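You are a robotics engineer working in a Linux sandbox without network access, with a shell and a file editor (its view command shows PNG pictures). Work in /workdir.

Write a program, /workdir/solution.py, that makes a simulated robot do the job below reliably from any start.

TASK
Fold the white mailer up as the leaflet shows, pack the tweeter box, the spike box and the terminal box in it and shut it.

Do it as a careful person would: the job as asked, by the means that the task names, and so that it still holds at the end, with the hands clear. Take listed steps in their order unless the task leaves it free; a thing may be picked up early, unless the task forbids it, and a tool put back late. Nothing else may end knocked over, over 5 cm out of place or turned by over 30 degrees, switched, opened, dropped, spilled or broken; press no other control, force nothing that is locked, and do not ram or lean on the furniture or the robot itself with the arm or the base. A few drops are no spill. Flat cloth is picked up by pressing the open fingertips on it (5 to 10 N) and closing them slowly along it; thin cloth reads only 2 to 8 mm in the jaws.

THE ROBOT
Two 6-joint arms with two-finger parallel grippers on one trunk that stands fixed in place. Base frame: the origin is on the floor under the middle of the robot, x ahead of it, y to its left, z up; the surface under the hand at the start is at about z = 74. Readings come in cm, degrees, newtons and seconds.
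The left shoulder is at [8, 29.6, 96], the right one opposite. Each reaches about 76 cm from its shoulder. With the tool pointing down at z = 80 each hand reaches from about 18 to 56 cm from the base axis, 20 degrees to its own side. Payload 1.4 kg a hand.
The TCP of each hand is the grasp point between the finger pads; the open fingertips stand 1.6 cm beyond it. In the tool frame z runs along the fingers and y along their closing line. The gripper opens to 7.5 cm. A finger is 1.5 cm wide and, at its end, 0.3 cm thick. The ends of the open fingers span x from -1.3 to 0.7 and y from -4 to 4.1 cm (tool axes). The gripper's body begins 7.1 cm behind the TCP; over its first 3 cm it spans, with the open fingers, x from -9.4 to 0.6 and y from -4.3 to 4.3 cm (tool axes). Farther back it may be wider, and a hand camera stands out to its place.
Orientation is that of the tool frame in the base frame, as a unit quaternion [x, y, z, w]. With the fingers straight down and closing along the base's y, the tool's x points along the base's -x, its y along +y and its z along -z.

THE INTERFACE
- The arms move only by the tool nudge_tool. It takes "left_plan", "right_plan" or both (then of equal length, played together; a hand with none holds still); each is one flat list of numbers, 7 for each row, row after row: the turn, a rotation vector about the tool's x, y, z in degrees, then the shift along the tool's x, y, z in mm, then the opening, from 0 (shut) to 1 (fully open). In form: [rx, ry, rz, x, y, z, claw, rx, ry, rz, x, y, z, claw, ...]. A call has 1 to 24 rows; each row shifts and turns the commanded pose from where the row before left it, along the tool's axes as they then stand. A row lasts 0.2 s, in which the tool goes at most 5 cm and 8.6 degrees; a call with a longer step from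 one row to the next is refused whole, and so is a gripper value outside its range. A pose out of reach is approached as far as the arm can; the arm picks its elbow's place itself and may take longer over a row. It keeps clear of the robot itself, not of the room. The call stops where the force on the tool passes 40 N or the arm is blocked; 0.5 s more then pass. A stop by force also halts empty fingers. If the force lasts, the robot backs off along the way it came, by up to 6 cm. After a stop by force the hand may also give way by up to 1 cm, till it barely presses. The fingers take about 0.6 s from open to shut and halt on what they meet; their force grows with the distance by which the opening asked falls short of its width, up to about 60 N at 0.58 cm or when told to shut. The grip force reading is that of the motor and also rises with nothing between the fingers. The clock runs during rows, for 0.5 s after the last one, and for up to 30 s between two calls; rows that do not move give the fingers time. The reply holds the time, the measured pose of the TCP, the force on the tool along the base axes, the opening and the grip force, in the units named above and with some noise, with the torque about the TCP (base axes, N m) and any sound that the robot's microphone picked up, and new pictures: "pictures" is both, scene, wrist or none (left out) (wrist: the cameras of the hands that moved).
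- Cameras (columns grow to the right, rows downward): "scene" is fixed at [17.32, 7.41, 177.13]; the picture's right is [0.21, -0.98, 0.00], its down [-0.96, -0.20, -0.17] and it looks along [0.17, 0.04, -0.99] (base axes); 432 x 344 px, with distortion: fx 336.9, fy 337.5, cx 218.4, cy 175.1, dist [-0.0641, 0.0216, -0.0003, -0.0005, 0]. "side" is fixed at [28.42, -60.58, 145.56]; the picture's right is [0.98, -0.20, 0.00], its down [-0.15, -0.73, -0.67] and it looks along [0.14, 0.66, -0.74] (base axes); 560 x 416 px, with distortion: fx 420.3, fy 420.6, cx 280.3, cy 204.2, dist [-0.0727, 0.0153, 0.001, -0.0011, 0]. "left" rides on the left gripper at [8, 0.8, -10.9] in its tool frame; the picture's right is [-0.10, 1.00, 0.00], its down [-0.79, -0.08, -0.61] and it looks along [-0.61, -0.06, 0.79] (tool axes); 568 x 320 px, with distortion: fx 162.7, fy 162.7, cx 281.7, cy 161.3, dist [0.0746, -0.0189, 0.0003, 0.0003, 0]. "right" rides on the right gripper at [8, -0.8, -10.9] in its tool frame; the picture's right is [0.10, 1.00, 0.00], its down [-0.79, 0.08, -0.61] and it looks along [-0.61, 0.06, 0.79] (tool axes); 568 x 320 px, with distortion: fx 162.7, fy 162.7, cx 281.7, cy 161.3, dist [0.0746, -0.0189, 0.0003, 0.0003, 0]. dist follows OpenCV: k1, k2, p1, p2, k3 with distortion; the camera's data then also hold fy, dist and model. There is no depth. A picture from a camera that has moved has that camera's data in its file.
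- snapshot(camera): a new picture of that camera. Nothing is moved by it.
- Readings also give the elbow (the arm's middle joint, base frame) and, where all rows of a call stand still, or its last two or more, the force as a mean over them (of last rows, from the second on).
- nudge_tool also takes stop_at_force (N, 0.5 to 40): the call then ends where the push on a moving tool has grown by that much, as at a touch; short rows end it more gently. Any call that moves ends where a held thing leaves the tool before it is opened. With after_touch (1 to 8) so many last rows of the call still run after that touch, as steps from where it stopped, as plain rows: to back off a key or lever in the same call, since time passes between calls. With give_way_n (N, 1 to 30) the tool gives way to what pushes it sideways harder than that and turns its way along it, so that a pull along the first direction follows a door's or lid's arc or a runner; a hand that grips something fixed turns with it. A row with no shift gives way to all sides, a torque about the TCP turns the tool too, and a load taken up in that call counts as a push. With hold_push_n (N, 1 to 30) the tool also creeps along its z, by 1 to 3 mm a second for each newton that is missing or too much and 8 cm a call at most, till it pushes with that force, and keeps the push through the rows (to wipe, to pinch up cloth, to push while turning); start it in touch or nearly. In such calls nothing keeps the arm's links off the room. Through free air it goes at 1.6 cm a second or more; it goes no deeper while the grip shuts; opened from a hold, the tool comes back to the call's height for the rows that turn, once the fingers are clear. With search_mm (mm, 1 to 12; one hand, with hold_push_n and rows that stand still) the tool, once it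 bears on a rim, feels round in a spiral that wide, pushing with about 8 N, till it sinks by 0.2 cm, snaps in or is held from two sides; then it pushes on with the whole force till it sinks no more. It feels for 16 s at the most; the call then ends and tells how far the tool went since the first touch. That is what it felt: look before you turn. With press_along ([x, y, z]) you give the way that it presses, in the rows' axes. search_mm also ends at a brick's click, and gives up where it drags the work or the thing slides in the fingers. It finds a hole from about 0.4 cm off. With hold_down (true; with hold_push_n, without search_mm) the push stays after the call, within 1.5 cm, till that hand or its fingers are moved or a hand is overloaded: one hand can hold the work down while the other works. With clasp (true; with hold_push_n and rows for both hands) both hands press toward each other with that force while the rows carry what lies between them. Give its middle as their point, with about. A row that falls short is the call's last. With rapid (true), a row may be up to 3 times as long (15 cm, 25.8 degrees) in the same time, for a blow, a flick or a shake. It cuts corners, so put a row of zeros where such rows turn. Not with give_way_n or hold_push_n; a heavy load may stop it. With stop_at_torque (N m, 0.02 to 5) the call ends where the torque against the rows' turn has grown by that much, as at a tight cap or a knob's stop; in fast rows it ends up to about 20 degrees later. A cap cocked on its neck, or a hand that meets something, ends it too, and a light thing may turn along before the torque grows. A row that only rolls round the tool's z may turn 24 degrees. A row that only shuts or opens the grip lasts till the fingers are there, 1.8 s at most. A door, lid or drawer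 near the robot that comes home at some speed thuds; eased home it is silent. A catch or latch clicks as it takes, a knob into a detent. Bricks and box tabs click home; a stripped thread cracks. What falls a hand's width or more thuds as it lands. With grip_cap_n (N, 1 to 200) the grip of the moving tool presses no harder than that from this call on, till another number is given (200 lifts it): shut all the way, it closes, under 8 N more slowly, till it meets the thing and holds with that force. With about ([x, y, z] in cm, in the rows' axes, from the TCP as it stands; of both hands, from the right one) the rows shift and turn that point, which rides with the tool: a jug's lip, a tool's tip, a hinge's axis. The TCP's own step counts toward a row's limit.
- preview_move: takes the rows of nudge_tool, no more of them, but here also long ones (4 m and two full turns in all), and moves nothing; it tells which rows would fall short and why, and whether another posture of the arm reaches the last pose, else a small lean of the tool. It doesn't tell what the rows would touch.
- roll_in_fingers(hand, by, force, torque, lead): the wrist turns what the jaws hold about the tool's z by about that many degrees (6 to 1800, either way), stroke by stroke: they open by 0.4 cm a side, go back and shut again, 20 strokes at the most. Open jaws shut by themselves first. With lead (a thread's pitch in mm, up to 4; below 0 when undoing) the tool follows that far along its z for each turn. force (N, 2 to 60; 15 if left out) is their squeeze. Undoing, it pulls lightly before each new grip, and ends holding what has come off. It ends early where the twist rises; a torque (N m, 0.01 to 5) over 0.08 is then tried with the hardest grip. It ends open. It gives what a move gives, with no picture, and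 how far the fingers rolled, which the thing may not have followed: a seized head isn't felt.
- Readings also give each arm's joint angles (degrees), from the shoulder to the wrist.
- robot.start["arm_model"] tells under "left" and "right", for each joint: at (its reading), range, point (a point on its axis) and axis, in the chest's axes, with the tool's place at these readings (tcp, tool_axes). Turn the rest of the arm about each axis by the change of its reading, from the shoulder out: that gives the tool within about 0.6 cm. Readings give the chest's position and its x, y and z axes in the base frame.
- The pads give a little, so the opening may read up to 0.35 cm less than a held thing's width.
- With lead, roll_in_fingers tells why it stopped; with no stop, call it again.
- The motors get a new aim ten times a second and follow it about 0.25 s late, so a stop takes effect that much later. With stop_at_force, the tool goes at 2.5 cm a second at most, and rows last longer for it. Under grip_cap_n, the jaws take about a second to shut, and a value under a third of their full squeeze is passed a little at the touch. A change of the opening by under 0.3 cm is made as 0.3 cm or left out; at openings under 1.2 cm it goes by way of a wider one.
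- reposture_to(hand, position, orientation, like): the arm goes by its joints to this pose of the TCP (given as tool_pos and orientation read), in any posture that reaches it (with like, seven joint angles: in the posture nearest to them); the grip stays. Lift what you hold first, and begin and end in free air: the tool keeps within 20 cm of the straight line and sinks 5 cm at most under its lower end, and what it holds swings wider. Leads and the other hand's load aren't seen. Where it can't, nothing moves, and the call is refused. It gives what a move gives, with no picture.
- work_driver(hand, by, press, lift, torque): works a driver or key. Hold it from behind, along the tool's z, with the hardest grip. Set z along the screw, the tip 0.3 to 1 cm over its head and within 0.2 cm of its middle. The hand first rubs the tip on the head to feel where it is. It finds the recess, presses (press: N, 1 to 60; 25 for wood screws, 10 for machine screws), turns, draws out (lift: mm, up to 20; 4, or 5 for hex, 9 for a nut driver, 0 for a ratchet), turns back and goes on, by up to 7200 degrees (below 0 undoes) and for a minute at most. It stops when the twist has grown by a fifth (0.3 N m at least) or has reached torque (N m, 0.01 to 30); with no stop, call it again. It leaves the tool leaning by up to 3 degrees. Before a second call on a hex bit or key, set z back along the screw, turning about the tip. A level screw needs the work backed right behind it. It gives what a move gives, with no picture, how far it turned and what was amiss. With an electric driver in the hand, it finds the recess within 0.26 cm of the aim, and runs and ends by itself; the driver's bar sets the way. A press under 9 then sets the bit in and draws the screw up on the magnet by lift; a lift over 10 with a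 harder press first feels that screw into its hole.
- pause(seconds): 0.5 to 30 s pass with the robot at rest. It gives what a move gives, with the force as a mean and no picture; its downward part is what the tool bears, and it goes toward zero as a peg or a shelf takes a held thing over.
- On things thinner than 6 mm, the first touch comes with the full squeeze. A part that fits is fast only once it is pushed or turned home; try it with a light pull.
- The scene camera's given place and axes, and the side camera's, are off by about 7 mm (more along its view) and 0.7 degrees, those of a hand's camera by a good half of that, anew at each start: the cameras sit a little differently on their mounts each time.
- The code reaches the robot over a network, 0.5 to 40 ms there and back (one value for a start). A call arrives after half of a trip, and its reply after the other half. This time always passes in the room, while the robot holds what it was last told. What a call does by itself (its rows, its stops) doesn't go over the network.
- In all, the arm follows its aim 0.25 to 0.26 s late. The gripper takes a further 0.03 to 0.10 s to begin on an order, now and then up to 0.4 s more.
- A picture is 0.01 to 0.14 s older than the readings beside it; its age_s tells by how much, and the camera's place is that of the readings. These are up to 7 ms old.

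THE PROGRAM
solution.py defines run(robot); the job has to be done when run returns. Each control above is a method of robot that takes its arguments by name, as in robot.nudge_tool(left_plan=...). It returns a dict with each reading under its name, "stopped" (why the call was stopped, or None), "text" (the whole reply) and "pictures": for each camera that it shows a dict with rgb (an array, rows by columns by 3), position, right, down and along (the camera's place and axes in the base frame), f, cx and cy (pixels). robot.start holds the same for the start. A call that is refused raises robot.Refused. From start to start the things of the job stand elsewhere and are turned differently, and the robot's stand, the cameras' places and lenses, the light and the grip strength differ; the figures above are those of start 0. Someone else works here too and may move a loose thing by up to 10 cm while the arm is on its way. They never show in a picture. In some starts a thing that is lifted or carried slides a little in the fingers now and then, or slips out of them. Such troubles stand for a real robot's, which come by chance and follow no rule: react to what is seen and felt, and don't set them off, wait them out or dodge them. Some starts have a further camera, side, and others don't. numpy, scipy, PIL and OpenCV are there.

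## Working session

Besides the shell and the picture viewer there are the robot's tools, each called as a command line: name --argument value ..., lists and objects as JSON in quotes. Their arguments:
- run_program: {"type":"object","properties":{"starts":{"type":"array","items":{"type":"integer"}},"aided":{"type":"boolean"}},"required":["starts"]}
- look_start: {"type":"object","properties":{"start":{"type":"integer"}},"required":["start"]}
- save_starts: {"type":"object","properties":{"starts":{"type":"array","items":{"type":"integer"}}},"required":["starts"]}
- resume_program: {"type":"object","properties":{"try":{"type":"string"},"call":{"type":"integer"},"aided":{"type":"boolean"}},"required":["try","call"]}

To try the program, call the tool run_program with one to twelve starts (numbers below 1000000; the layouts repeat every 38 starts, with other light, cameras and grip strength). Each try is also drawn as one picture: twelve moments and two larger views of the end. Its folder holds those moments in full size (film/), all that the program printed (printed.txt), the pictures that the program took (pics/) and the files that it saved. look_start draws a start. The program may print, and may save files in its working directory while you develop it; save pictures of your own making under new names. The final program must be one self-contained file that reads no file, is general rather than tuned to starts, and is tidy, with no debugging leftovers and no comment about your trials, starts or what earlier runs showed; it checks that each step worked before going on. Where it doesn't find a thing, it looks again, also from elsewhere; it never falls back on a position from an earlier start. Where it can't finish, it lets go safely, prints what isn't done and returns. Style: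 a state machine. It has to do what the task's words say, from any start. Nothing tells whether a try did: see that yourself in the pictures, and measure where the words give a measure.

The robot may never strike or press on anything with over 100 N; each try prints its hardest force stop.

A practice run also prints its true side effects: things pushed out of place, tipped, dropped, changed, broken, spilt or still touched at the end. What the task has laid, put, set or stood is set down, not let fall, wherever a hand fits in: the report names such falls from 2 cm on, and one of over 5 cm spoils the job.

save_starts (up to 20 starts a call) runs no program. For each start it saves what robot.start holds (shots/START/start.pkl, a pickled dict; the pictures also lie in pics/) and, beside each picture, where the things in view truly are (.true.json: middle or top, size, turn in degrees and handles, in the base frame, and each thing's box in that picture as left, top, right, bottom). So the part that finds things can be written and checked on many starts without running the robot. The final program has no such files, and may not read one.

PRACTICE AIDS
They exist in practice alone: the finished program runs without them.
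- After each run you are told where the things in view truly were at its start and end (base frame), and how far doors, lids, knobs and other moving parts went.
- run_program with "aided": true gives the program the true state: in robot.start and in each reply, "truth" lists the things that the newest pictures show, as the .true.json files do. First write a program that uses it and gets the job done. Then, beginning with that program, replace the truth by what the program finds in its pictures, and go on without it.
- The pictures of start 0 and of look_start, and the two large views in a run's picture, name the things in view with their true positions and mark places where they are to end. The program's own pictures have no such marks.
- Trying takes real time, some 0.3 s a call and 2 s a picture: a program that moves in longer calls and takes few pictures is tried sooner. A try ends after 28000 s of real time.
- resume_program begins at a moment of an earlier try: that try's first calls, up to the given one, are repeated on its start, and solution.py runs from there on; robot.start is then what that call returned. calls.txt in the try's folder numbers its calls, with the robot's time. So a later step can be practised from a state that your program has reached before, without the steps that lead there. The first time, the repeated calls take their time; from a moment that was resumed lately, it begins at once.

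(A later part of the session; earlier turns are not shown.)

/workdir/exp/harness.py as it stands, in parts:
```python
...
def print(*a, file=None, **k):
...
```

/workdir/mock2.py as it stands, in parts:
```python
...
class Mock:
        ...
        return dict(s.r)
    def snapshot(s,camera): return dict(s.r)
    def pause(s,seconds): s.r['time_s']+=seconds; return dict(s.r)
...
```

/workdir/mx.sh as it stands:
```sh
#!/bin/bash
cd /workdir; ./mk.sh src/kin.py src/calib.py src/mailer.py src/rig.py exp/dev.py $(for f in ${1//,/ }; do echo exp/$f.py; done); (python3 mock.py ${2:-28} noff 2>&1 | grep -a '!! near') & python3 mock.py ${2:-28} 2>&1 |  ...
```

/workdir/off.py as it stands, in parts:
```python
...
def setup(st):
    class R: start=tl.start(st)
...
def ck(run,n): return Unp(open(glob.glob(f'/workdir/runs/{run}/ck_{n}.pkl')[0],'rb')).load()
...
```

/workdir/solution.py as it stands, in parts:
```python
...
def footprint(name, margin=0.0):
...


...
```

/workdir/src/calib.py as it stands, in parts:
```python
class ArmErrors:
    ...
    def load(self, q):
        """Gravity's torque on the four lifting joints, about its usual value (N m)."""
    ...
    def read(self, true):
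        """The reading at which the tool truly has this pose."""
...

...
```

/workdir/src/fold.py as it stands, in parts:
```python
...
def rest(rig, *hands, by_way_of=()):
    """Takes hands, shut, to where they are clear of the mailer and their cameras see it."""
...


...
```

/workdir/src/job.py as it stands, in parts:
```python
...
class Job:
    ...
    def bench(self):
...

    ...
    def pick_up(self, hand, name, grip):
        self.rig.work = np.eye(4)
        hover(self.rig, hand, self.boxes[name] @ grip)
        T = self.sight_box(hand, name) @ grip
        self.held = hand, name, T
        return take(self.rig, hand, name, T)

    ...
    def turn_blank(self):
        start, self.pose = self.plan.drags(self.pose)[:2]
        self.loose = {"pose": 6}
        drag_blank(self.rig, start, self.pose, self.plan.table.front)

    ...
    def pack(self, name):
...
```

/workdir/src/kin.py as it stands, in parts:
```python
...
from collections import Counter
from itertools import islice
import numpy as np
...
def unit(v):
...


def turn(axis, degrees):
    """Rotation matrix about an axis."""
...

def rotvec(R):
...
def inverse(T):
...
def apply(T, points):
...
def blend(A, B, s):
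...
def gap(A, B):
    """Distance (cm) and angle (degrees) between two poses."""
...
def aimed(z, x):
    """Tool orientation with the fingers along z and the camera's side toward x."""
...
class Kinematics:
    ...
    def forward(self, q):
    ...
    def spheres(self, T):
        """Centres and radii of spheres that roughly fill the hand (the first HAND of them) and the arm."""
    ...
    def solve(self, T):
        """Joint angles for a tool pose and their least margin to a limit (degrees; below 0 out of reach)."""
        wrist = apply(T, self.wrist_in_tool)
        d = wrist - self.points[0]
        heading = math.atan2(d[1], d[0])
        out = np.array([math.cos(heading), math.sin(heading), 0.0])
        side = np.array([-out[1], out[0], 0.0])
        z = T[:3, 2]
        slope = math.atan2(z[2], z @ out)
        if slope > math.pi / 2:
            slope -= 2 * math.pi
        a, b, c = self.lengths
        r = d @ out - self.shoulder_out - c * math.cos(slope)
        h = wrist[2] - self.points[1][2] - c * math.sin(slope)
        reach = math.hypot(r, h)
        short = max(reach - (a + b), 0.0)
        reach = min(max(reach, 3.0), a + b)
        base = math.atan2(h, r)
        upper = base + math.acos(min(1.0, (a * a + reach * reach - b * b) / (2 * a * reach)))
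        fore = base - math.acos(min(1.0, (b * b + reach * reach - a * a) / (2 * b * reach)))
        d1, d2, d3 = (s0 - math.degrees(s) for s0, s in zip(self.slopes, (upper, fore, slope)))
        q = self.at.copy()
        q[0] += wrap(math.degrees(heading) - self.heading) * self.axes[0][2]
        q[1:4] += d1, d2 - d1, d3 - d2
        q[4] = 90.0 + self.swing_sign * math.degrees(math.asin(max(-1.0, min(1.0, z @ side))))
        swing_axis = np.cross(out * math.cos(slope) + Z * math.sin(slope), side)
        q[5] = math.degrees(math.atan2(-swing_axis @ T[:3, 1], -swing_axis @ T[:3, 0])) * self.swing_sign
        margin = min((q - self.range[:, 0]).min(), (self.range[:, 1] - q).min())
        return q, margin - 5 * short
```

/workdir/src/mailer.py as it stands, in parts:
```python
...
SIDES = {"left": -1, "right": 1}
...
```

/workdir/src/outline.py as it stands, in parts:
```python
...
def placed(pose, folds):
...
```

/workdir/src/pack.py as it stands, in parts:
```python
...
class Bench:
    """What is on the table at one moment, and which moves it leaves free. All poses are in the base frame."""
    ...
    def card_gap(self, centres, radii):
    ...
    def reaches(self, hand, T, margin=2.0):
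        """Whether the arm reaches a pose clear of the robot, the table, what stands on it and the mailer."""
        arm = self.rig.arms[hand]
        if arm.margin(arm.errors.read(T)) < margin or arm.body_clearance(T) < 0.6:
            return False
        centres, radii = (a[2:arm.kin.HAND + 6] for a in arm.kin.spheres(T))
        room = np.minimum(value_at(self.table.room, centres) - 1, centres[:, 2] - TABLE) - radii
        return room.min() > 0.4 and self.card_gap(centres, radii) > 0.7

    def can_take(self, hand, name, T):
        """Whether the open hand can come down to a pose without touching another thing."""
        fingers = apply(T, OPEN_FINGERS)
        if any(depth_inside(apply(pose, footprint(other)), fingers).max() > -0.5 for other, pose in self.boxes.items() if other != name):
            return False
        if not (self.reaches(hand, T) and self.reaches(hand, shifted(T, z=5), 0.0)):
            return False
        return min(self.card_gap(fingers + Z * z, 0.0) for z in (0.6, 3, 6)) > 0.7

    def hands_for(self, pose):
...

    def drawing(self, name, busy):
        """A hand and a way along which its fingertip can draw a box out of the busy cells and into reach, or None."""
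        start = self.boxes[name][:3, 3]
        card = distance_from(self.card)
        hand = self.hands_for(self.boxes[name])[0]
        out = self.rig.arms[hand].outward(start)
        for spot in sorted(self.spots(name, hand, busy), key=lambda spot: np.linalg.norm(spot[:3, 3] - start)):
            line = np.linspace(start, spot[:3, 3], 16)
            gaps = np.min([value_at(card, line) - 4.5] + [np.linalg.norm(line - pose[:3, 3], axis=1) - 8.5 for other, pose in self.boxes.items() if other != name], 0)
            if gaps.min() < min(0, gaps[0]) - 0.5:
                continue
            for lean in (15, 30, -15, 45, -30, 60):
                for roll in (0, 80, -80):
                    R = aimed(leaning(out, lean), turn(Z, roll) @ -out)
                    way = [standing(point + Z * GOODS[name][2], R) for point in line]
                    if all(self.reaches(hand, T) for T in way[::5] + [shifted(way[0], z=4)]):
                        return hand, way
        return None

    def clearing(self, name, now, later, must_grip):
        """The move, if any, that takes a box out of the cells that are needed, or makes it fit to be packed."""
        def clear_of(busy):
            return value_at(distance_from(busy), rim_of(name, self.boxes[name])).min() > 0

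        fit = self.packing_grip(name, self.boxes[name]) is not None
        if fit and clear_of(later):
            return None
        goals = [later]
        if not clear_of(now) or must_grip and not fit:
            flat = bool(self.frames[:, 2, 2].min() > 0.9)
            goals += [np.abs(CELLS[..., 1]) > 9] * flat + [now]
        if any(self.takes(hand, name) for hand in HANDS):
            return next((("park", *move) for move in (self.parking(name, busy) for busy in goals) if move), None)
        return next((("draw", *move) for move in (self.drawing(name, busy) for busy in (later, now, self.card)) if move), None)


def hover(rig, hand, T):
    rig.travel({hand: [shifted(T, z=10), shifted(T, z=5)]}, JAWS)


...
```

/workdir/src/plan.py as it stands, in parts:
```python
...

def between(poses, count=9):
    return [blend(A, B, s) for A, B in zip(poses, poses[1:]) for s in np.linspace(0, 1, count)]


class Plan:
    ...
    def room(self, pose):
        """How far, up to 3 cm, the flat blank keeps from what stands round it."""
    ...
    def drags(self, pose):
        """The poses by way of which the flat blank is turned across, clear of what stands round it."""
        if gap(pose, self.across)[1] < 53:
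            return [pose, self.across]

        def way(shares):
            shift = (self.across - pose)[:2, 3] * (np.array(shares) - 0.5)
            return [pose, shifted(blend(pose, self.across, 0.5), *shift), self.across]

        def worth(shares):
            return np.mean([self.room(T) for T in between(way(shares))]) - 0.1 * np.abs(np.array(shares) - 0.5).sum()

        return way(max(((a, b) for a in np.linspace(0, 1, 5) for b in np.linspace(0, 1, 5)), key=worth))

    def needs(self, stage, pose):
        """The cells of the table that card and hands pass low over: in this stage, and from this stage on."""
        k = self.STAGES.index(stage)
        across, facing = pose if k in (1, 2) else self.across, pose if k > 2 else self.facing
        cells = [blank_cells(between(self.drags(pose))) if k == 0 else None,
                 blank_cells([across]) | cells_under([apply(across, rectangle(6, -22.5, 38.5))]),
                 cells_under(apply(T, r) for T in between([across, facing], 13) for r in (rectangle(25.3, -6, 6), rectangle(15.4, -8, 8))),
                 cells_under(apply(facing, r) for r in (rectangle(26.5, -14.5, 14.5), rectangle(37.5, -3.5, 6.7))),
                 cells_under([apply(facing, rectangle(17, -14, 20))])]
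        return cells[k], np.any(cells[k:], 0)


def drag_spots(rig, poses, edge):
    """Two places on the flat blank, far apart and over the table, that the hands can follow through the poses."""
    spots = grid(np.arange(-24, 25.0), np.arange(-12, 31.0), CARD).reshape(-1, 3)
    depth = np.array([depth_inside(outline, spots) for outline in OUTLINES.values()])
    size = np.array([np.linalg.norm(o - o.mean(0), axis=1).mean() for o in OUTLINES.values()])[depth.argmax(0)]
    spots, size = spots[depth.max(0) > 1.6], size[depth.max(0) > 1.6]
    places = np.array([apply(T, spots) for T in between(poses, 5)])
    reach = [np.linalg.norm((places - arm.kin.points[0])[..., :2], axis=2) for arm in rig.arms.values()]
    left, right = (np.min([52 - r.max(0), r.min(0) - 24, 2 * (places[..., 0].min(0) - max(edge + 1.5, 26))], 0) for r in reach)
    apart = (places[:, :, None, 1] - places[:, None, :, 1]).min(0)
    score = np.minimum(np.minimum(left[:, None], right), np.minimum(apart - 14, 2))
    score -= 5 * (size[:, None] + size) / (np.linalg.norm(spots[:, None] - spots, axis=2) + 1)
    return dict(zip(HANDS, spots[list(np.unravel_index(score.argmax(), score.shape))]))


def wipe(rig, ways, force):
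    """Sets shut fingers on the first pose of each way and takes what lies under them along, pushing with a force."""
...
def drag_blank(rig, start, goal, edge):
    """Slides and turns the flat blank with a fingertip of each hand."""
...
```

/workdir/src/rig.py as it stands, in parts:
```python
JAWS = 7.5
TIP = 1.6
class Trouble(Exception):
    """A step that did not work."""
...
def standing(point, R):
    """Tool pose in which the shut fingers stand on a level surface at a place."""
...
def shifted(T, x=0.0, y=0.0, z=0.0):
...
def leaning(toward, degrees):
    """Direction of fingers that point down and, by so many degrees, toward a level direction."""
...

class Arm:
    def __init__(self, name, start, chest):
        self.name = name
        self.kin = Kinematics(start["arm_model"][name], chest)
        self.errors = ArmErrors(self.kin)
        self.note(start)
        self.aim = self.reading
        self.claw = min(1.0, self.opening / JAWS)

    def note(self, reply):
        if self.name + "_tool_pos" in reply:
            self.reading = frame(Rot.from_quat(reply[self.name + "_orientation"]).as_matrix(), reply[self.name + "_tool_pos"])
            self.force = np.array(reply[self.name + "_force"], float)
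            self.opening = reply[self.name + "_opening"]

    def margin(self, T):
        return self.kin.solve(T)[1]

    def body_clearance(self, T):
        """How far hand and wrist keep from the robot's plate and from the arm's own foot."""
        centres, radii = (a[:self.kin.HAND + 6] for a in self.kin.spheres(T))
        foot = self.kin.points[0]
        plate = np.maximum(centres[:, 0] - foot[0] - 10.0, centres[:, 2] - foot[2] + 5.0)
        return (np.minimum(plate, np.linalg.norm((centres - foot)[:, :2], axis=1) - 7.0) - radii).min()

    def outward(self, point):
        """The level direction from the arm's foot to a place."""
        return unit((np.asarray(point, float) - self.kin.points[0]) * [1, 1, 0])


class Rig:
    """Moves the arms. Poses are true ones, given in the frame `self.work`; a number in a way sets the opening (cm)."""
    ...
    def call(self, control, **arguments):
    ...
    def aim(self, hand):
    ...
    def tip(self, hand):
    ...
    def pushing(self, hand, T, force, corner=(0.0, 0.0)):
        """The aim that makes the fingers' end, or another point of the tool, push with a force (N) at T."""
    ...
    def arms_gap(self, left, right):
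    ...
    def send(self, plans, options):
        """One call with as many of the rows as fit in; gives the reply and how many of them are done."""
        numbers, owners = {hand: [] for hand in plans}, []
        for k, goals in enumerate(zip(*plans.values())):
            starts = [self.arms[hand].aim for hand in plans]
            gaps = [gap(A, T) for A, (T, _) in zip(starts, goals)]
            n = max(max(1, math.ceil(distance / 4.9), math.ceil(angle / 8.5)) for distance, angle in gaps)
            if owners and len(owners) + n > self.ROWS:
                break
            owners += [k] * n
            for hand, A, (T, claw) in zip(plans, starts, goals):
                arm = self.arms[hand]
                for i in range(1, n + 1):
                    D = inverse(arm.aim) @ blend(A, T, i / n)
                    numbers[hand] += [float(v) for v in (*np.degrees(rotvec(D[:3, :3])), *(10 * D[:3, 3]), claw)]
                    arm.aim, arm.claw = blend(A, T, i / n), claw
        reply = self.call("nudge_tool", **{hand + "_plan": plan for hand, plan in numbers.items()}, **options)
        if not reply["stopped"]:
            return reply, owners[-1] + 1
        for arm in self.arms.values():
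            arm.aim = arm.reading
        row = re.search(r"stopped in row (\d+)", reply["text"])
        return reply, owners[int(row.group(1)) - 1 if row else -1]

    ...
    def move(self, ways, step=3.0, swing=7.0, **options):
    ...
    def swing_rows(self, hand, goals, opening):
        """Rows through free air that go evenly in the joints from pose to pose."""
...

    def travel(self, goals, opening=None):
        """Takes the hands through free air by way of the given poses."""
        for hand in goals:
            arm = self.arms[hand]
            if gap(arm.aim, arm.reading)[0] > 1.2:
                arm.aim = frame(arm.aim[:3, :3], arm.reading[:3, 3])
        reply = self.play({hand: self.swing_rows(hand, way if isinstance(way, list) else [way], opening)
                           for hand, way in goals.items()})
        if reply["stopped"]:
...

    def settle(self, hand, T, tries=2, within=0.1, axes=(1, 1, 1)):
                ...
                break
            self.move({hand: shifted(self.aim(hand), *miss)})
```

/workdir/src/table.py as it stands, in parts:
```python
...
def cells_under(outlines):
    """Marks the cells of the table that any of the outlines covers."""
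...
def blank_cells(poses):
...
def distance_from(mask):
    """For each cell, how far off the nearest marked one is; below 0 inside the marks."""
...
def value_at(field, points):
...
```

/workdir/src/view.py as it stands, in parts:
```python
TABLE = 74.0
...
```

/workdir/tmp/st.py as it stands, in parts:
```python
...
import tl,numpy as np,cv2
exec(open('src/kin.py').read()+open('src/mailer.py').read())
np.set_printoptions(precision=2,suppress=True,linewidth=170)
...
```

```bash
cd /workdir; cat > tmp/b2.py <<'E'
exec(open('/workdir/off.py').read())
D=pickle.load(open('/workdir/runs/083_start0/prev.pkl','rb')); g,e=setup(0)
S=[]
for h,T,t in D:
    if 'in reach' in t: y=0;sh=0
    elif "robot's body" in t: y=1; sh=float(re.search(r'short by ([\d.]+)',t).group(1))
    else: continue
    A=g.arms[h]; c,r=A.kin.spheres(T); S.append((h,T,y,sh,c,r,A.body_clearance(T)))
b=np.array([s[6] for s in S]); y=np.array([s[2] for s in S]); sh=np.array([s[3] for s in S])
for lo in np.arange(-2,4.6,.5): m=(b>=lo)&(b<lo+.5); print(lo,m.sum(),y[m].sum(),sh[m].max() if m.any() else 0)
print(g.arms['left'].kin.points[0])
def clear(p,s):
    c,r=s[4][:19],s[5][:19]; foot=g.arms[s[0]].kin.points[0]
    dx=c[:,0]-p[0]; dz=np.maximum(c[:,2]-p[1],p[2]-c[:,2]); dy=np.abs(c[:,1])-p[4]
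    d=np.stack([dx,dy,dz]); plate=np.linalg.norm(np.maximum(d,0),axis=0)+np.minimum(d.max(0),0)
    return min((plate-r).min(),(np.linalg.norm((c-foot)[:,:2],axis=1)-p[3]-r).min())
from scipy.optimize import differential_evolution
def loss(p):
    v=np.array([clear(p,s) for s in S]); return np.log1p(np.exp(np.where(y,v,-v)*2)).mean()
r=differential_evolution(loss,[(10,22),(86,96),(72,88),(3,13),(35,60)],maxiter=25,popsize=8,seed=0); print(r.x,r.fun)
v=np.array([clear(r.x,s) for s in S])
for lo in np.arange(-3,3.6,.5): m=(v>=lo)&(v<lo+.5); print(lo,m.sum(),y[m].sum(),sh[m].max() if m.any() else 0)
for s,w in zip(S,v):
    if s[2] and w>.5: print(s[0],s[1][:3,3],s[1][:3,2],s[1][:3,0],s[3],w)
E
python3 tmp/b2.py
```

```text
-2.0 39 34 3.7
-1.5 49 39 3.9
-1.0 36 20 2.0
-0.5 37 8 1.2
0.0 36 3 0.4
0.5 33 0 0.0
1.0 43 0 0.0
1.5 26 0 0.0
2.0 29 0 0.0
2.5 34 0 0.0
3.0 22 0 0.0
3.5 34 0 0.0
4.0 40 0 0.0
4.5 0 0 0
[ 5.98 30.01 91.91]
[15.82 86.   78.76  8.48 38.12] 0.16607424969776502
-3.0 0 0 0
-2.5 1 1 0.6
-2.0 13 13 2.5
-1.5 29 26 3.7
-1.0 42 34 3.9
-0.5 29 22 2.7
0.0 32 8 1.3
0.5 28 0 0.0
1.0 36 0 0.0
1.5 39 0 0.0
2.0 27 0 0.0
2.5 43 0 0.0
3.0 26 0 0.0
3.5 31 0 0.0
```

```bash
cd /workdir; cat > tmp/b3.py <<'E'
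exec(open('/workdir/off.py').read())
for run in ('079_start0','079_start21'):
    j=ck(run,58); s=j.clearing('turning'); h,G,put=s[2]; A=j.rig.arms[h]; T=j.boxes[s[1]]@G; R=A.errors.read(T)
    print(h,T[:3,3],T[:3,2],T[:3,0],'read',R[:3,3],gap(T,R),A.body_clearance(T),A.body_clearance(R),A.kin.solve(R))
E
python3 tmp/b3.py; sed -n 59,70p runs/079_start0/log.txt | cut -c1-200;  sed -n 59,70p runs/079_start21/log.txt | cut -c1-200
```

```text
right [ 22.02 -27.63  76.06] [-0.11  0.39 -0.91] [ 0.24 -0.88 -0.41] read [ 22.2  -28.28  76.05] (np.float64(0.6758241378791257), 3.5217457305460313) 0.6487669218941443 1.1606406523928934 (array([  -3.46,    7.6 ,  156.13,   24.07,   66.78, -106.98]), np.float64(11.01942491953126))
left [ 25.11 -18.56  76.17] [-0.21 -0.01 -0.98] [ 0.98  0.04 -0.21] read [ 24.2  -18.12  76.88] (np.float64(1.233828280541367), 2.4932316524197815) 1.1729591605275589 0.6364035750998775 (array([  69.57,   72.89,   36.11,   76.39,   76.71, -108.99]), np.float64(9.010210766893366))
59 70.2 nudge_tool  r tip [ 22.2 -27.2  79.7] aim [ 21.9 -27.   79.6] F [0. 0. 0.] g 7.5 |
60 71.2 pause {'seconds': 0.5}
61 71.2 snapshot {'camera': 'right'}
62 72.3 pause {'seconds': 0.5}
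63 72.3 snapshot {'camera': 'right'}
64 73.1 nudge_tool  r tip [ 22.2 -27.2  79. ] aim [ 21.9 -27.   75.2] F [ 1. -1.  1.] g 7.5 |
65 73.8 nudge_tool  r tip [ 22.2 -27.2  79. ] aim [ 21.5 -26.9  70.8] F [-0.  0.  1.] g 7.5 |
66 74.6 nudge_tool  r tip [ 22.2 -27.2  79. ] aim [ 21.2 -26.7  66.4] F [-0. -1.  0.] g 7.5 |
67 79.1 nudge_tool {'grip_cap_n': 25} r tip [ 22.1 -27.1  78.9] aim [ 21.2 -26.7  66.4] F [ 1. -0.  0.] g 0.0 |
68 80.8 nudge_tool  r tip [ 21.7 -27.1  82.1] aim [ 21.2 -26.7  69.9] F [ 0.  1. -0.] g 7.5 |
69 83.3 nudge_tool {'grip_cap_n': 200} r tip [ 22.4 -27.2  96.6] aim [ 21.7 -27.1  93.5] F [ 0. -0. -1.] g 7.5 |
70 86.9 nudge_tool  l tip [35.1 28.9 93.1] aim [35.3 29.  93.4] F [-1.  0. -1.] g 0.0 | r tip [ 35.  -29.1  93.9] aim [ 35.3 -29.   93.4] F [-0. -0.  0.] g 0.0 |
59 73.7 nudge_tool  l tip [ 24.8 -18.8  83.6] aim [ 24.8 -18.7  83.3] F [-1.  3. -0.] g 7.5 |
60 74.4 nudge_tool  l tip [ 24.7 -18.4  79.7] aim [ 24.8 -18.5  79.6] F [-2.  4. -0.] g 7.5 |
61 75.5 pause {'seconds': 0.5}
62 75.5 snapshot {'camera': 'left'}
63 76.6 pause {'seconds': 0.5}
64 76.6 snapshot {'camera': 'left'}
65 78.1 nudge_tool  l tip [ 24.9 -19.   77.1] aim [ 25.  -18.6  75.2] F [-1.  3.  2.] g 7.5 |
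66 78.8 nudge_tool  l tip [ 24.9 -19.1  77.1] aim [ 25.1 -18.2  72.7] F [-1.  2.  2.] g 7.5 |
67 79.6 nudge_tool  l tip [ 24.9 -19.1  77.1] aim [ 25.2 -17.8  70.1] F [-0.  3.  2.] g 7.5 |
68 83.9 nudge_tool {'grip_cap_n': 25} l tip [ 25.  -18.9  76.4] aim [ 25.2 -17.8  70.1] F [ 2. -0. -0.] g 0.0 |
69 85.6 nudge_tool  l tip [ 24.8 -18.4  79.3] aim [ 25.2 -17.8  73.6] F [-0.  1. -0.] g 7.5 |
70 86.8 nudge_tool {'grip_cap_n': 200} l tip [ 24.8 -18.8  82.8] aim [ 24.8 -18.4  91.5] F [ 1. -1. -1.] g 7.5 |
```

```bash
cd /workdir; cat > tmp/b4.py <<'E'
exec(open('/workdir/off.py').read())
g,e=setup(0); A=g.arms['right']; k=A.kin; print(k.lengths,k.range.T,k.wrist_in_tool,k.points[:2])
for roll in (0,45,90):
  for lean in (-45,-30,-15,0,15,30,40,50,60):
    ok=[]
    for r in np.arange(8,80,.5):
        R=aimed(leaning(X,lean),-X)@turn(Z,roll); T=standing([6+r,-30,74],R); c,rad=k.spheres(T)
        if A.margin(T)>2 and A.body_clearance(T)>.6 and np.linalg.norm(k.forward(k.solve(T)[0])[:3,3]-T[:3,3])<.3: ok.append(r)
    print(roll,lean,ok[0],ok[-1],'low %.1f'%(c[2:19,2]-rad[2:19]-74).min(), 'q2 %.0f'%k.solve(standing([6+ok[-1],-30,74],R))[0][2])
E
python3 tmp/b4.py
```

```text
[26.40247518586095, 25.220540717703834, 7.398448757382941] [[-148.  -88.    2.  -88.    2. -118.]
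 [ 173.  118.  175.   88.  178.  118.]] [ -4.4   -0.   -16.63] [[  5.98 -29.99  91.91]
 [  7.59 -28.8   96.  ]]
0 -45 11.5 27.0 low -0.6 q2 67
0 -30 14.5 35.0 low 1.6 q2 51
0 -15 18.5 43.0 low 2.6 q2 29
0 0 21.5 49.0 low 3.2 q2 20
0 15 24.0 55.5 low 3.8 q2 14
0 30 26.5 62.0 low 3.9 q2 17
0 40 27.5 66.5 low 2.5 q2 14
0 50 28.5 70.0 low -0.0 q2 14
0 60 35.0 73.0 low -2.6 q2 20
45 -45 11.5 27.5 low -0.2 q2 69
45 -30 12.5 35.5 low 2.0 q2 54
45 -15 16.5 44.0 low 2.8 q2 31
45 0 19.0 50.5 low 3.2 q2 14
45 15 21.5 56.5 low 3.6 q2 14
45 30 24.0 63.0 low 3.6 q2 18
45 40 25.5 67.0 low 3.4 q2 21
45 50 29.0 70.5 low 1.9 q2 23
45 60 35.5 73.5 low -0.5 q2 14
90 -45 11.5 28.5 low 1.8 q2 73
90 -30 11.5 37.5 low 2.6 q2 55
90 -15 13.5 46.0 low 3.1 q2 36
90 0 15.5 53.5 low 3.2 q2 14
90 15 19.5 59.5 low 3.1 q2 24
90 30 24.0 66.0 low 2.6 q2 14
90 40 28.0 69.5 low 2.1 q2 22
90 50 34.5 72.5 low 1.4 q2 21
90 60 39.5 75.0 low 0.5 q2 14
```

```bash
cd /workdir; python3 - <<'E'
import re
def sub(f,a,b,c=1):
    s=open(f).read(); assert a in s,(f,a); open(f,'w').write(s.replace(a,b,c))
sub('src/kin.py','import islice','import islice, takewhile')
sub('src/kin.py',"""        short = max(reach - (a + b), 0.0)
        reach = min(max(reach, 3.0), a + b)
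""","""        spare = a + b - 0.8 - reach
        reach = min(max(reach, 3.0), a + b)
""")
sub('src/kin.py',"""        margin = min((q - self.range[:, 0]).min(), (self.range[:, 1] - q).min())
        return q, margin - 5 * short""","""        return q, min((q - self.range[:, 0]).min(), (self.range[:, 1] - q).min(), 5 * spare)""")
sub('src/rig.py','''class Arm:
''','''def row_from(A, B, claw):
    D = inverse(A) @ B
    return [float(v) for v in (*np.degrees(rotvec(D[:3, :3])), *(10 * D[:3, 3]), claw)]


class Arm:
''')
sub('src/rig.py','''                    D = inverse(arm.aim) @ blend(A, T, i / n)
                    numbers[hand] += [float(v) for v in (*np.degrees(rotvec(D[:3, :3])), *(10 * D[:3, 3]), claw)]
''','''                    numbers[hand] += row_from(arm.aim, blend(A, T, i / n), claw)
''')
sub('src/rig.py','''        if not reply["stopped"]:
            return reply, owners[-1] + 1
''','''        for hand, distance, angle in re.findall(r"(left|right) hand out of reach.*short by ([\\d.]+) cm and ([\\d.]+)", reply["text"]):
            if float(distance) > 0.3 or float(angle) > 3:
                self.arms[hand].aim = self.arms[hand].reading
        if not reply["stopped"]:
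            return reply, owners[-1] + 1
''')
sub('src/rig.py','''    def travel(self, goals''','''    def reachable(self, hand, goals):
        """Asks the robot whether the hand could travel by way of these poses."""
        poses = [T for T, _ in self.swing_rows(hand, goals, None)]
        poses = [self.arms[hand].aim] + poses[::-math.ceil(len(poses) / self.ROWS)][::-1]
        plan = [number for A, B in zip(poses, poses[1:]) for number in row_from(A, B, 1.0)]
        return "fall short" not in self.call("preview_move", **{hand + "_plan": plan})["text"]

    def travel(self, goals''')
sub('src/rig.py',"shifted(self.aim(hand), *miss)})","shifted(self.aim(hand), *np.clip(miss, -2.5, 2.5))})")
s=open('src/plan.py').read()
s=s[:s.index('def drag_spots')]
s=s.replace("return [blend(A, B, s) for A, B in zip(poses, poses[1:]) for s in np.linspace(0, 1, count)]","return [blend(A, B, k / count) for A, B in zip(poses, poses[1:]) for k in range(count)] + poses[-1:]").replace('def between(poses, count=9)','def between(poses, count=8)')
a=s.index('        if gap(pose, self.across)[1] < 53'); b=s.index('    def needs')
s=s[:a]+'''        def way(shares):
            shift = (self.across - pose)[:2, 3] * (np.array(shares) - 0.5)
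            return between([pose, shifted(blend(pose, self.across, 0.5), *shift), self.across], 6)

        def worth(shares):
            return np.mean([self.room(T) for T in way(shares)]) - 0.1 * np.abs(np.array(shares) - 0.5).sum()

        return way(max(((a, b) for a in np.linspace(0, 1, 5) for b in np.linspace(0, 1, 5)), key=worth))

'''+s[b:]
s=s.replace('blank_cells(between(self.drags(pose)))','blank_cells(between(self.drags(pose), 2))').replace('between([across, facing], 13)','between([across, facing], 12)')
s+='''HOOKS = [(np.array([s * x, y, 0.0]), unit([-s, slant, 0])) for s in (-1, 1)
         for x, y, slant in ((15.9, -6.6, 1), (15.9, 6.6, -1), (12.2, 13.7, -0.13), (9.4, 24.9, -1))]


def squeezing(bench, poses):
    """For each hand, a way and forces by which two fingertips in opposed corners take the flat blank far along the poses."""
    ways = {(hand, k): bench.following(hand, [apply(poses[0], seat - 3.2 * way_in)] + [apply(T, seat) for T in poses])
            for hand in HANDS for k, (seat, way_in) in enumerate(HOOKS)}
    best, choice = 2, None
    for i, j in np.ndindex(len(HOOKS), len(HOOKS)):
        line = HOOKS[j][0] - HOOKS[i][0]
        if np.linalg.norm(line) < 18 or (opposed := min(unit(line) @ HOOKS[i][1], -unit(line) @ HOOKS[j][1])) < 0.7:
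            continue
        count = len(list(takewhile(lambda pair: bench.rig.arms_gap(*pair) > 1, zip(ways["left", i], ways["right", j]))))
        if count + opposed - 1 > best:
            best, choice = count + opposed - 1, (count, {"left": (i, unit(line)), "right": (j, -unit(line))})
    if not choice:
        raise Trouble("the hands cannot reach round the blank")
    count, hooks = choice
    return {hand: (ways[hand, k][:count], [0 * Z] + [T[:3, :3] @ (2.5 * line + HOOKS[k][1]) for T in poses])
            for hand, (k, line) in hooks.items()}


def slide_fingers(rig, ways):
    """Sets shut fingers on the table and slides them along their ways, each pushing sideways with its forces."""
    rig.travel({hand: [shifted(way[0], z=8), shifted(way[0], z=3.5)] for hand, (way, _) in ways.items()}, 0)
    aims = {hand: [shifted(rig.pushing(hand, T, force - 4 * Z), *0.15 * force - 0.4 * Z) for T, force in zip(*way)]
            for hand, way in ways.items()}
    rig.move({hand: way[:2] for hand, way in aims.items()}, step=1)
    longest = max(gap(A, B)[0] for way in aims.values() for A, B in zip(way[1:], way[2:]))
    rig.move({hand: between(way[1:], math.ceil(longest / 1.3)) for hand, way in aims.items()}, step=4.5)
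    misses = np.array([(apply(way[-1], [0, 0, TIP]) - rig.tip(hand)) * [1, 1, 0] for hand, (way, _) in ways.items()])
    if len(ways) > 1:
        line = unit(rig.tip("left") - rig.tip("right"))
        misses -= np.outer((misses - misses.mean(0)) @ line, line)
    rig.move({hand: shifted(rig.aim(hand), *np.clip(miss, -3, 3)) for hand, miss in zip(ways, misses)}, step=1)
    loose = {hand: shifted(rig.pose(hand), *-0.3 * forces[len(way) - 1]) for hand, (way, forces) in ways.items()}
    rig.move({hand: [T, shifted(T, z=7)] for hand, T in loose.items()}, step=2)
    rest(rig, *ways)
'''
open('src/plan.py','w').write(s)
sub('src/pack.py','''        if arm.margin(arm.errors.read(T)) < margin or arm.body_clearance(T) < 0.6:
''','''        read = arm.errors.read(T)
        if arm.margin(read) < margin or arm.body_clearance(read) < 0.6:
''')
sub('src/pack.py','''        return min(self.card_gap(fingers + Z * z, 0.0) for z in (0.6, 3, 6)) > 0.7
''','''        if min(self.card_gap(fingers + Z * z, 0.0) for z in (0.6, 3, 6)) < 0.7:
            return False
        return self.rig.reachable(hand, [inverse(self.rig.work) @ P for P in (*way_down(self.rig, hand, T), shifted(T, z=-0.5))])
''')
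s=open('src/pack.py').read()
a=s.index('    def drawing'); b=s.index('    def clearing')
s=s[:a]+'''    def following(self, hand, points):
        """Poses in which the shut fingers follow points on the table, from the first for as far as they can."""
        arm, best = self.rig.arms[hand], []

        def pose(point, roll):
            out = arm.outward(point)
            lean = np.interp((point - arm.kin.points[0]) @ out, [13, 27, 45, 62, 70], [-30, 0, 15, 40, 52])
            return standing(point, aimed(leaning(out, lean), turn(Z, roll * SIDES[hand]) @ -out))

        for roll in (45, 0, 90, -45, -90):
            way = list(takewhile(lambda T: self.reaches(hand, T, 4), (pose(point, roll) for point in points)))
            best = max(best, way, key=len)
            if len(best) == len(points):
                break
        return best[:len(list(takewhile(lambda point: value_at(self.table.inside, point) > 1.5, points)))]

    def drawing(self, name, busy):
        """A hand and a way along which its fingertip can draw a box out of the busy cells and into reach, or None."""
        start = self.boxes[name][:3, 3] * [1, 1, 0] + TABLE * Z
        card = distance_from(self.card)
        hand = self.hands_for(self.boxes[name])[0]
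        spots = sorted((spot[:3, 3] for spot in self.spots(name, hand, busy)), key=lambda spot: np.linalg.norm(spot - start))
        for behind, spot in ((behind, spot) for behind in (6, 4, 2) for spot in spots[:12]):
            line = np.linspace(start, spot, 8)
            gaps = np.min([value_at(card, line) - 4.5] + [np.linalg.norm(line - pose[:3, 3], axis=1) - 8.5 for other, pose in self.boxes.items() if other != name], 0)
            if gaps.min() > min(0, gaps[0]) - 0.5:
                way = self.following(hand, line - np.outer(np.linspace(behind, 2, 8), unit(spot - start)))
                if len(way) > 4:
                    return hand, way
        return None

'''+s[b:]
s=s.replace('''def hover(rig, hand, T):
    rig.travel({hand: [shifted(T, z=10), shifted(T, z=5)]}, JAWS)
''','''def way_down(rig, hand, T):
    """Poses by way of which a hand comes to hover above a pose; near the arm's foot they lie farther out."""
    arm = rig.arms[hand]
    out = arm.outward(T[:3, 3])
    near = np.clip(28 - (T[:3, 3] - arm.kin.points[0]) @ out, 0, 8)
    return [shifted(T, *10 * Z + 0.8 * near * out), shifted(T, *5 * Z + 0.25 * near * out)]
''').replace("if not (self.reaches(hand, T) and self.reaches(hand, shifted(T, z=5), 0.0)):","if not self.reaches(hand, T):")
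open('src/pack.py','w').write(s)
sub('src/job.py',"        hover(self.rig, hand, self.boxes[name] @ grip)\n","        self.rig.travel({hand: way_down(self.rig, hand, self.boxes[name] @ grip)}, JAWS)\n")
sub('src/job.py',"""        self.rig.work = np.eye(4)
        wipe(self.rig, dict([move]), 3)""","""        self.rig.work = np.eye(4)
        hand, way = move
        slide_fingers(self.rig, {hand: (way, [0 * Z] * len(way))})""")
sub('src/job.py',"""        start, self.pose = self.plan.drags(self.pose)[:2]
        self.loose = {"pose": 6}
        drag_blank(self.rig, start, self.pose, self.plan.table.front)""","""        self.rig.work, poses = np.eye(4), self.plan.drags(self.pose)
        ways = squeezing(self.bench(), poses)
        self.loose, self.pose = {"pose": 6}, poses[len(ways["left"][0]) - 2]
        slide_fingers(self.rig, ways)""")
E
cat tmp/t8.py tmp/plm.py
```

```text
exec(open('/workdir/off.py').read()); exec(open('/workdir/mock2.py').read())
L=pickle.load(open('/workdir/tmp/lay.pkl','rb'))
FIX={2:(16.5,-54.5),14:(27.5,-44.5),16:(17.5,-49.5),26:(16.5,-39.5),33:(22.5,-39.5),34:(27.5,-54.5)}
def layout(st):
    B,boxes,d=L[st]; t=Table.__new__(Table); t.front,t.right=FIX.get(st,(d['front'],d['right'])); t.left=t.right+108
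    t.inside=np.minimum(CELLS[...,0]-t.front,np.minimum(CELLS[...,1]-t.right,t.left-CELLS[...,1]))
    t.standing=(CELLS[...,0]>t.front+49.5)&(abs(CELLS[...,1]-t.right-54)<20)|(CELLS[...,1]>t.left+1)
    t.room=distance_from(t.standing|(np.hypot(CELLS[...,0],CELLS[...,1])<COLUMN)); return B,dict(boxes),t
if __name__=='__main__':
  ims=[]
  for st in range(int(sys.argv[1]),38,2):
    t0=time.time(); B,boxes,t=layout(st); g=Rig(Mock(st)); P=Plan(t,B); now,later=P.needs('turning',B); o='%d n=%d ax %.1f '%(st,P.n,P.across[0,3])
    D=P.drags(B); o+='room %.1f '%min(value_at(t.room,apply(T,EDGES)).min() for T in between(D))
    im=np.full(CELLS.shape[:2]+(3,),255,np.uint8); im[t.inside>0]=(150,190,220); im[later]=(200,200,200); im[now]=(170,170,170); im[blank_cells([B])]=240; im[t.room<0]=60
    for n,p in boxes.items(): im[cells_under([apply(p,footprint(n))])]=(0,0,255)
    for rnd in range(9):
        b=Bench(g,t,placed(B,{}),boxes); m=next(((n,m) for n in GOODS for m in [b.clearing(n,now,later,False)] if m),None)
        if not m: break
        n,m=m; o+='| %s %s %s '%(n[:2],m[0],m[1][0])
        boxes[n]=m[3]@inverse(m[2]) if m[0]=='park' else shifted(boxes[n],*(m[2][-1]-m[2][0])[:3,3])
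    for n in GOODS:
        c=value_at(distance_from(later),rim_of(n,boxes[n])).min()
        if c<=0 or not b.packing_grip(n,boxes[n]): o+='| %s STUCK now=%.1f later=%.1f'%(n[:2],value_at(distance_from(now),rim_of(n,boxes[n])).min(),c)
    for n,p in boxes.items(): im[cells_under([apply(p,footprint(n))])]=(0,160,0)
    print(o,'%.0fs'%(time.time()-t0),flush=True); im=cv2.resize(im[::-1,::-1],None,fx=2,fy=2,interpolation=0); cv2.putText(im,str(st),(5,20),0,.6,(255,0,0),2); cv2.imwrite(f'/workdir/tmp/pl{st}.png',im)
import sys,cv2,numpy as np
ims=[cv2.imread(f'/workdir/tmp/pl{s}.png') for s in sys.argv[1:]]
while len(ims)%4: ims.append(ims[0]*0)
cv2.imwrite('/workdir/tmp/a.png',np.vstack([np.hstack(ims[k:k+4]) for k in range(0,len(ims),4)]))
```

```bash
cd /workdir; python3 - <<'E'
s=open('mock2.py').read()
s=s.replace("    def snapshot(","    def preview_move(s,**o): s.previews=getattr(s,'previews',0)+1; return {'text':'every row is in reach'}\n    def snapshot(")
open('mock2.py','w').write(s)
s=open('tmp/t8.py').read()
s=s.replace("    for n,p in boxes.items(): im[cells_under([apply(p,footprint(n))])]=(0,160,0)","""    pose=B
    for k in range(3):
        D=P.drags(pose)
        try: W=squeezing(Bench(g,t,placed(pose,{}),boxes),D)
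        except Trouble as e: o+=' NO DRAG'; break
        c=len(W['left'][0]); o+=' drag %d %s'%(c,[tuple(int(v) for v in apply(inverse(pose),W[h][0][1][:3,3])[:2]) for h in HANDS]); pose=D[c-2]
        if c==14: break
    for n,p in boxes.items(): im[cells_under([apply(p,footprint(n))])]=(0,160,0)""").replace("g=Rig(Mock(st));","g=Rig(Mock(st)); rest(g,*HANDS);").replace("'%.0fs'%(time.time()-t0)","'%.0fs p%d'%(time.time()-t0,g.robot.previews)").replace("m[1][0])","m[1][0])")
open('tmp/t8.py','w').write(s)
E
(python3 tmp/t8.py 0 > tmp/t80.txt 2>&1 &) ; python3 tmp/t8.py 1 > tmp/t81.txt 2>&1; sleep 8; sort -n tmp/t80.txt tmp/t81.txt | sed 's/ park / p/g; s/, /,/g'
```

```text
0 n=-1 ax 37.0 room 2.5 | sp pr | te pr  drag 14 [(-9,25),(15,-6)] 3s p48
1 n=-1 ax 40.0 room 5.5 | sp pr  drag 13 [(-9,24),(11,13)] drag 14 [(-9,25),(15,-6)] 2s p21
2 n=-1 ax 38.0 room 2.5 | sp pr | tw pl  drag 14 [(-9,24),(15,-6)] 3s p37
3 n=1 ax 40.0 room 1.5 | sp pr | te pl  drag 14 [(-15,-6),(9,24)] 2s p33
4 n=-1 ax 40.0 room 3.5 | sp pr | te pl  drag 14 [(-9,25),(15,-6)] 2s p39
5 n=1 ax 40.0 room 2.5 | sp pr | te pr | te pl  drag 14 [(-15,-6),(9,24)] 3s p66
6 n=1 ax 40.0 room 0.5 | sp pr | te pr  drag 14 [(-15,-6),(9,24)] 2s p36
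7 n=1 ax 37.0 room 1.5 | sp pr | te pr | tw pl  drag 14 [(-16,-7),(9,24)] 3s p54
8 n=1 ax 37.0 room 1.5 | sp pr | te pr | tw pl  drag 14 [(-16,-7),(9,24)] 2s p53
9 n=-1 ax 37.0 room 2.5 | sp pl | te pr | tw pl  drag 14 [(-8,24),(15,-6)] 4s p85
10 n=-1 ax 39.0 room 2.7 | sp pr | te pr  drag 14 [(-9,25),(15,-6)] 2s p37
11 n=-1 ax 36.0 room 0.5 | sp pr | te pr | tw pl  drag 14 [(-9,25),(15,-6)] 3s p54
12 n=-1 ax 40.0 room 1.5 | tw pl  drag 13 [(-12,13),(15,-6)] drag 14 [(-8,24),(15,-6)] 2s p23
13 n=-1 ax 39.0 room 3.5 | sp pr | tw pl  drag 14 [(-9,24),(16,-6)] 2s p38
14 n=-1 ax 40.0 room 3.5 | sp pr | tw pl  drag 14 [(-9,24),(15,-6)] 2s p38
15 n=1 ax 38.0 room 3.1 | sp pr | te pr | tw pl  drag 14 [(-16,-6),(9,24)] 3s p55
16 n=-1 ax 39.0 room 2.5 | te pr | tw pl  drag 14 [(9,24),(-16,-6)] 2s p39
17 n=-1 ax 39.0 room 2.5 | sp pr | te pr | tw pl  drag 14 [(-9,24),(16,-6)] 3s p54
18 n=-1 ax 39.0 room 3.5 | sp pr | te pr | tw pl  drag 14 [(-15,6),(16,6)] 2s p54
19 n=-1 ax 40.0 room 2.5 | sp pr | tw pl  drag 14 [(-9,24),(15,-6)] 2s p38
20 n=-1 ax 40.0 room 2.5 | sp pr  drag 14 [(-9,24),(15,-6)] 2s p21
21 n=1 ax 38.0 room 1.5 | sp pr | sp pr | te pr | te pl  drag 14 [(-15,-7),(9,24)] 4s p90
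22 n=-1 ax 39.0 room 2.5 | te pr  drag 14 [(-9,24),(16,-7)] 2s p22
23 n=-1 ax 41.0 room 7.5 | sp pr | te pr | te pl  drag 8 [(9,24),(-15,-6)] NO DRAG 3s p49
24 n=-1 ax 38.0 room 2.5 | sp pr | te pr | tw pl  drag 14 [(9,24),(-11,13)] 2s p54
25 n=1 ax 39.0 room 2.5  drag 14 [(-16,-7),(9,24)] 1s p6
26 n=-1 ax 38.0 room 1.5 | te pr  drag 14 [(9,24),(-11,13)] 1s p22
27 n=-1 ax 39.0 room 3.5 | te pr | tw pl  drag 14 [(-15,7),(15,6)] 2s p34
28 n=-1 ax 40.0 room 4.5 | sp pr | te pr | tw pl  drag 14 [(-9,24),(15,-6)] 2s p54
29 n=-1 ax 39.0 room 1.5 | sp pr | te pr  drag 14 [(-9,24),(15,-6)] 2s p32
30 n=-1 ax 40.0 room 4.5 | sp draw r | tw pl  drag 14 [(-9,24),(15,-6)] 2s p23
31 n=1 ax 39.0 room 3.5 | sp pr | te pr  drag 14 [(-16,-6),(9,24)] 2s p37
32 n=1 ax 39.0 room 0.5 | sp pr | tw pl  drag 14 [(-15,-6),(9,24)] 2s p38
33 n=1 ax 40.0 room 0.5 | sp pr | te pr | te pl  drag 14 [(-15,-6),(9,24)] 3s p65
34 n=1 ax 40.0 room 0.5 | te pr | tw pl  drag 14 [(-15,-6),(9,24)] 2s p39
35 n=-1 ax 37.0 room 1.5 | sp pr | tw pl  drag 13 [(-9,24),(11,13)] drag 14 [(-10,25),(15,-6)] 3s p45
36 n=1 ax 39.0 room 3.5 | sp pr | tw pl  drag 14 [(-15,-6),(9,24)] 2s p32
37 n=-1 ax 40.0 room 4.5 | sp pr | te pr  drag 14 [(-9,24),(15,-6)] 2s p39
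```

```bash
cd /workdir; python3 - <<'E'
def sub(f,a,b,c=1):
    s=open(f).read(); assert a in s,(f,a); open(f,'w').write(s.replace(a,b,c))
sub('src/plan.py','''        count = len(list(takewhile(lambda pair: bench.rig.arms_gap(*pair) > 1, zip(ways["left", i], ways["right", j]))))
''','''        count = len(list(takewhile(apart, zip(ways["left", i], ways["right", j]))))
''')
sub('src/plan.py','''    ways = {(hand, k)''','''    def apart(pair):
        return pair[0][1, 3] > pair[1][1, 3] and bench.rig.arms_gap(*pair) > 1

    ways = {(hand, k)''')
s=open('tmp/t8.py').read()
s=s.replace("for st in range(int(sys.argv[1]),38,2):","for st in map(int,sys.argv[1:]):")
s=s.replace("except Trouble as e: o+=' NO DRAG'; break","""except Trouble as e:
            o+=' NO DRAG '+str(pose[:2,3]); b=Bench(g,t,placed(pose,{}),boxes)
            for h in HANDS: print(h,[(apply(pose,s)[:2].round(),len(b.following(h,[apply(pose,s-3.2*w)]+[apply(T,s) for T in D]))) for s,w in HOOKS])
            break""")
open('tmp/t8.py','w').write(s)
E
python3 tmp/t8.py 23 24 26 16 18 2 35| sed 's/ park / p/g; s/, /,/g; s/array//g'
```

```text
left [(([34.,-5.]),0),(([29., 7.]),0),(([30.,15.]),0),(([28.,27.]),0),(([63., 7.]),14),(([58.,19.]),14),(([52.,24.]),14),(([46.,34.]),14)]
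right [(([34.,-5.]),0),(([29., 7.]),0),(([30.,15.]),0),(([28.,27.]),0),(([63., 7.]),14),(([58.,19.]),0),(([52.,24.]),0),(([46.,34.]),0)]
23 n=-1 ax 41.0 room 7.5 | sp pr | te pr | te pl  drag 8 [(9,24),(-15,-6)] NO DRAG [45.99  7.01] 4s p49
24 n=-1 ax 38.0 room 2.5 | sp pr | te pr | tw pl  drag 13 [(-9,24),(11,13)] drag 14 [(-10,25),(15,-6)] 3s p54
26 n=-1 ax 38.0 room 1.5 | te pr  drag 13 [(-9,24),(11,13)] drag 14 [(-10,25),(15,-6)] 2s p22
16 n=-1 ax 39.0 room 2.5 | te pr | tw pl  drag 14 [(9,24),(-16,-6)] 2s p39
18 n=-1 ax 39.0 room 3.5 | sp pr | te pr | tw pl  drag 13 [(-9,24),(11,14)] drag 14 [(-9,24),(15,-6)] 4s p54
2 n=-1 ax 38.0 room 2.5 | sp pr | tw pl  drag 14 [(-9,24),(15,-6)] 2s p37
35 n=-1 ax 37.0 room 1.5 | sp pr | tw pl  drag 13 [(-9,24),(11,13)] drag 14 [(-10,25),(15,-6)] 3s p45
```

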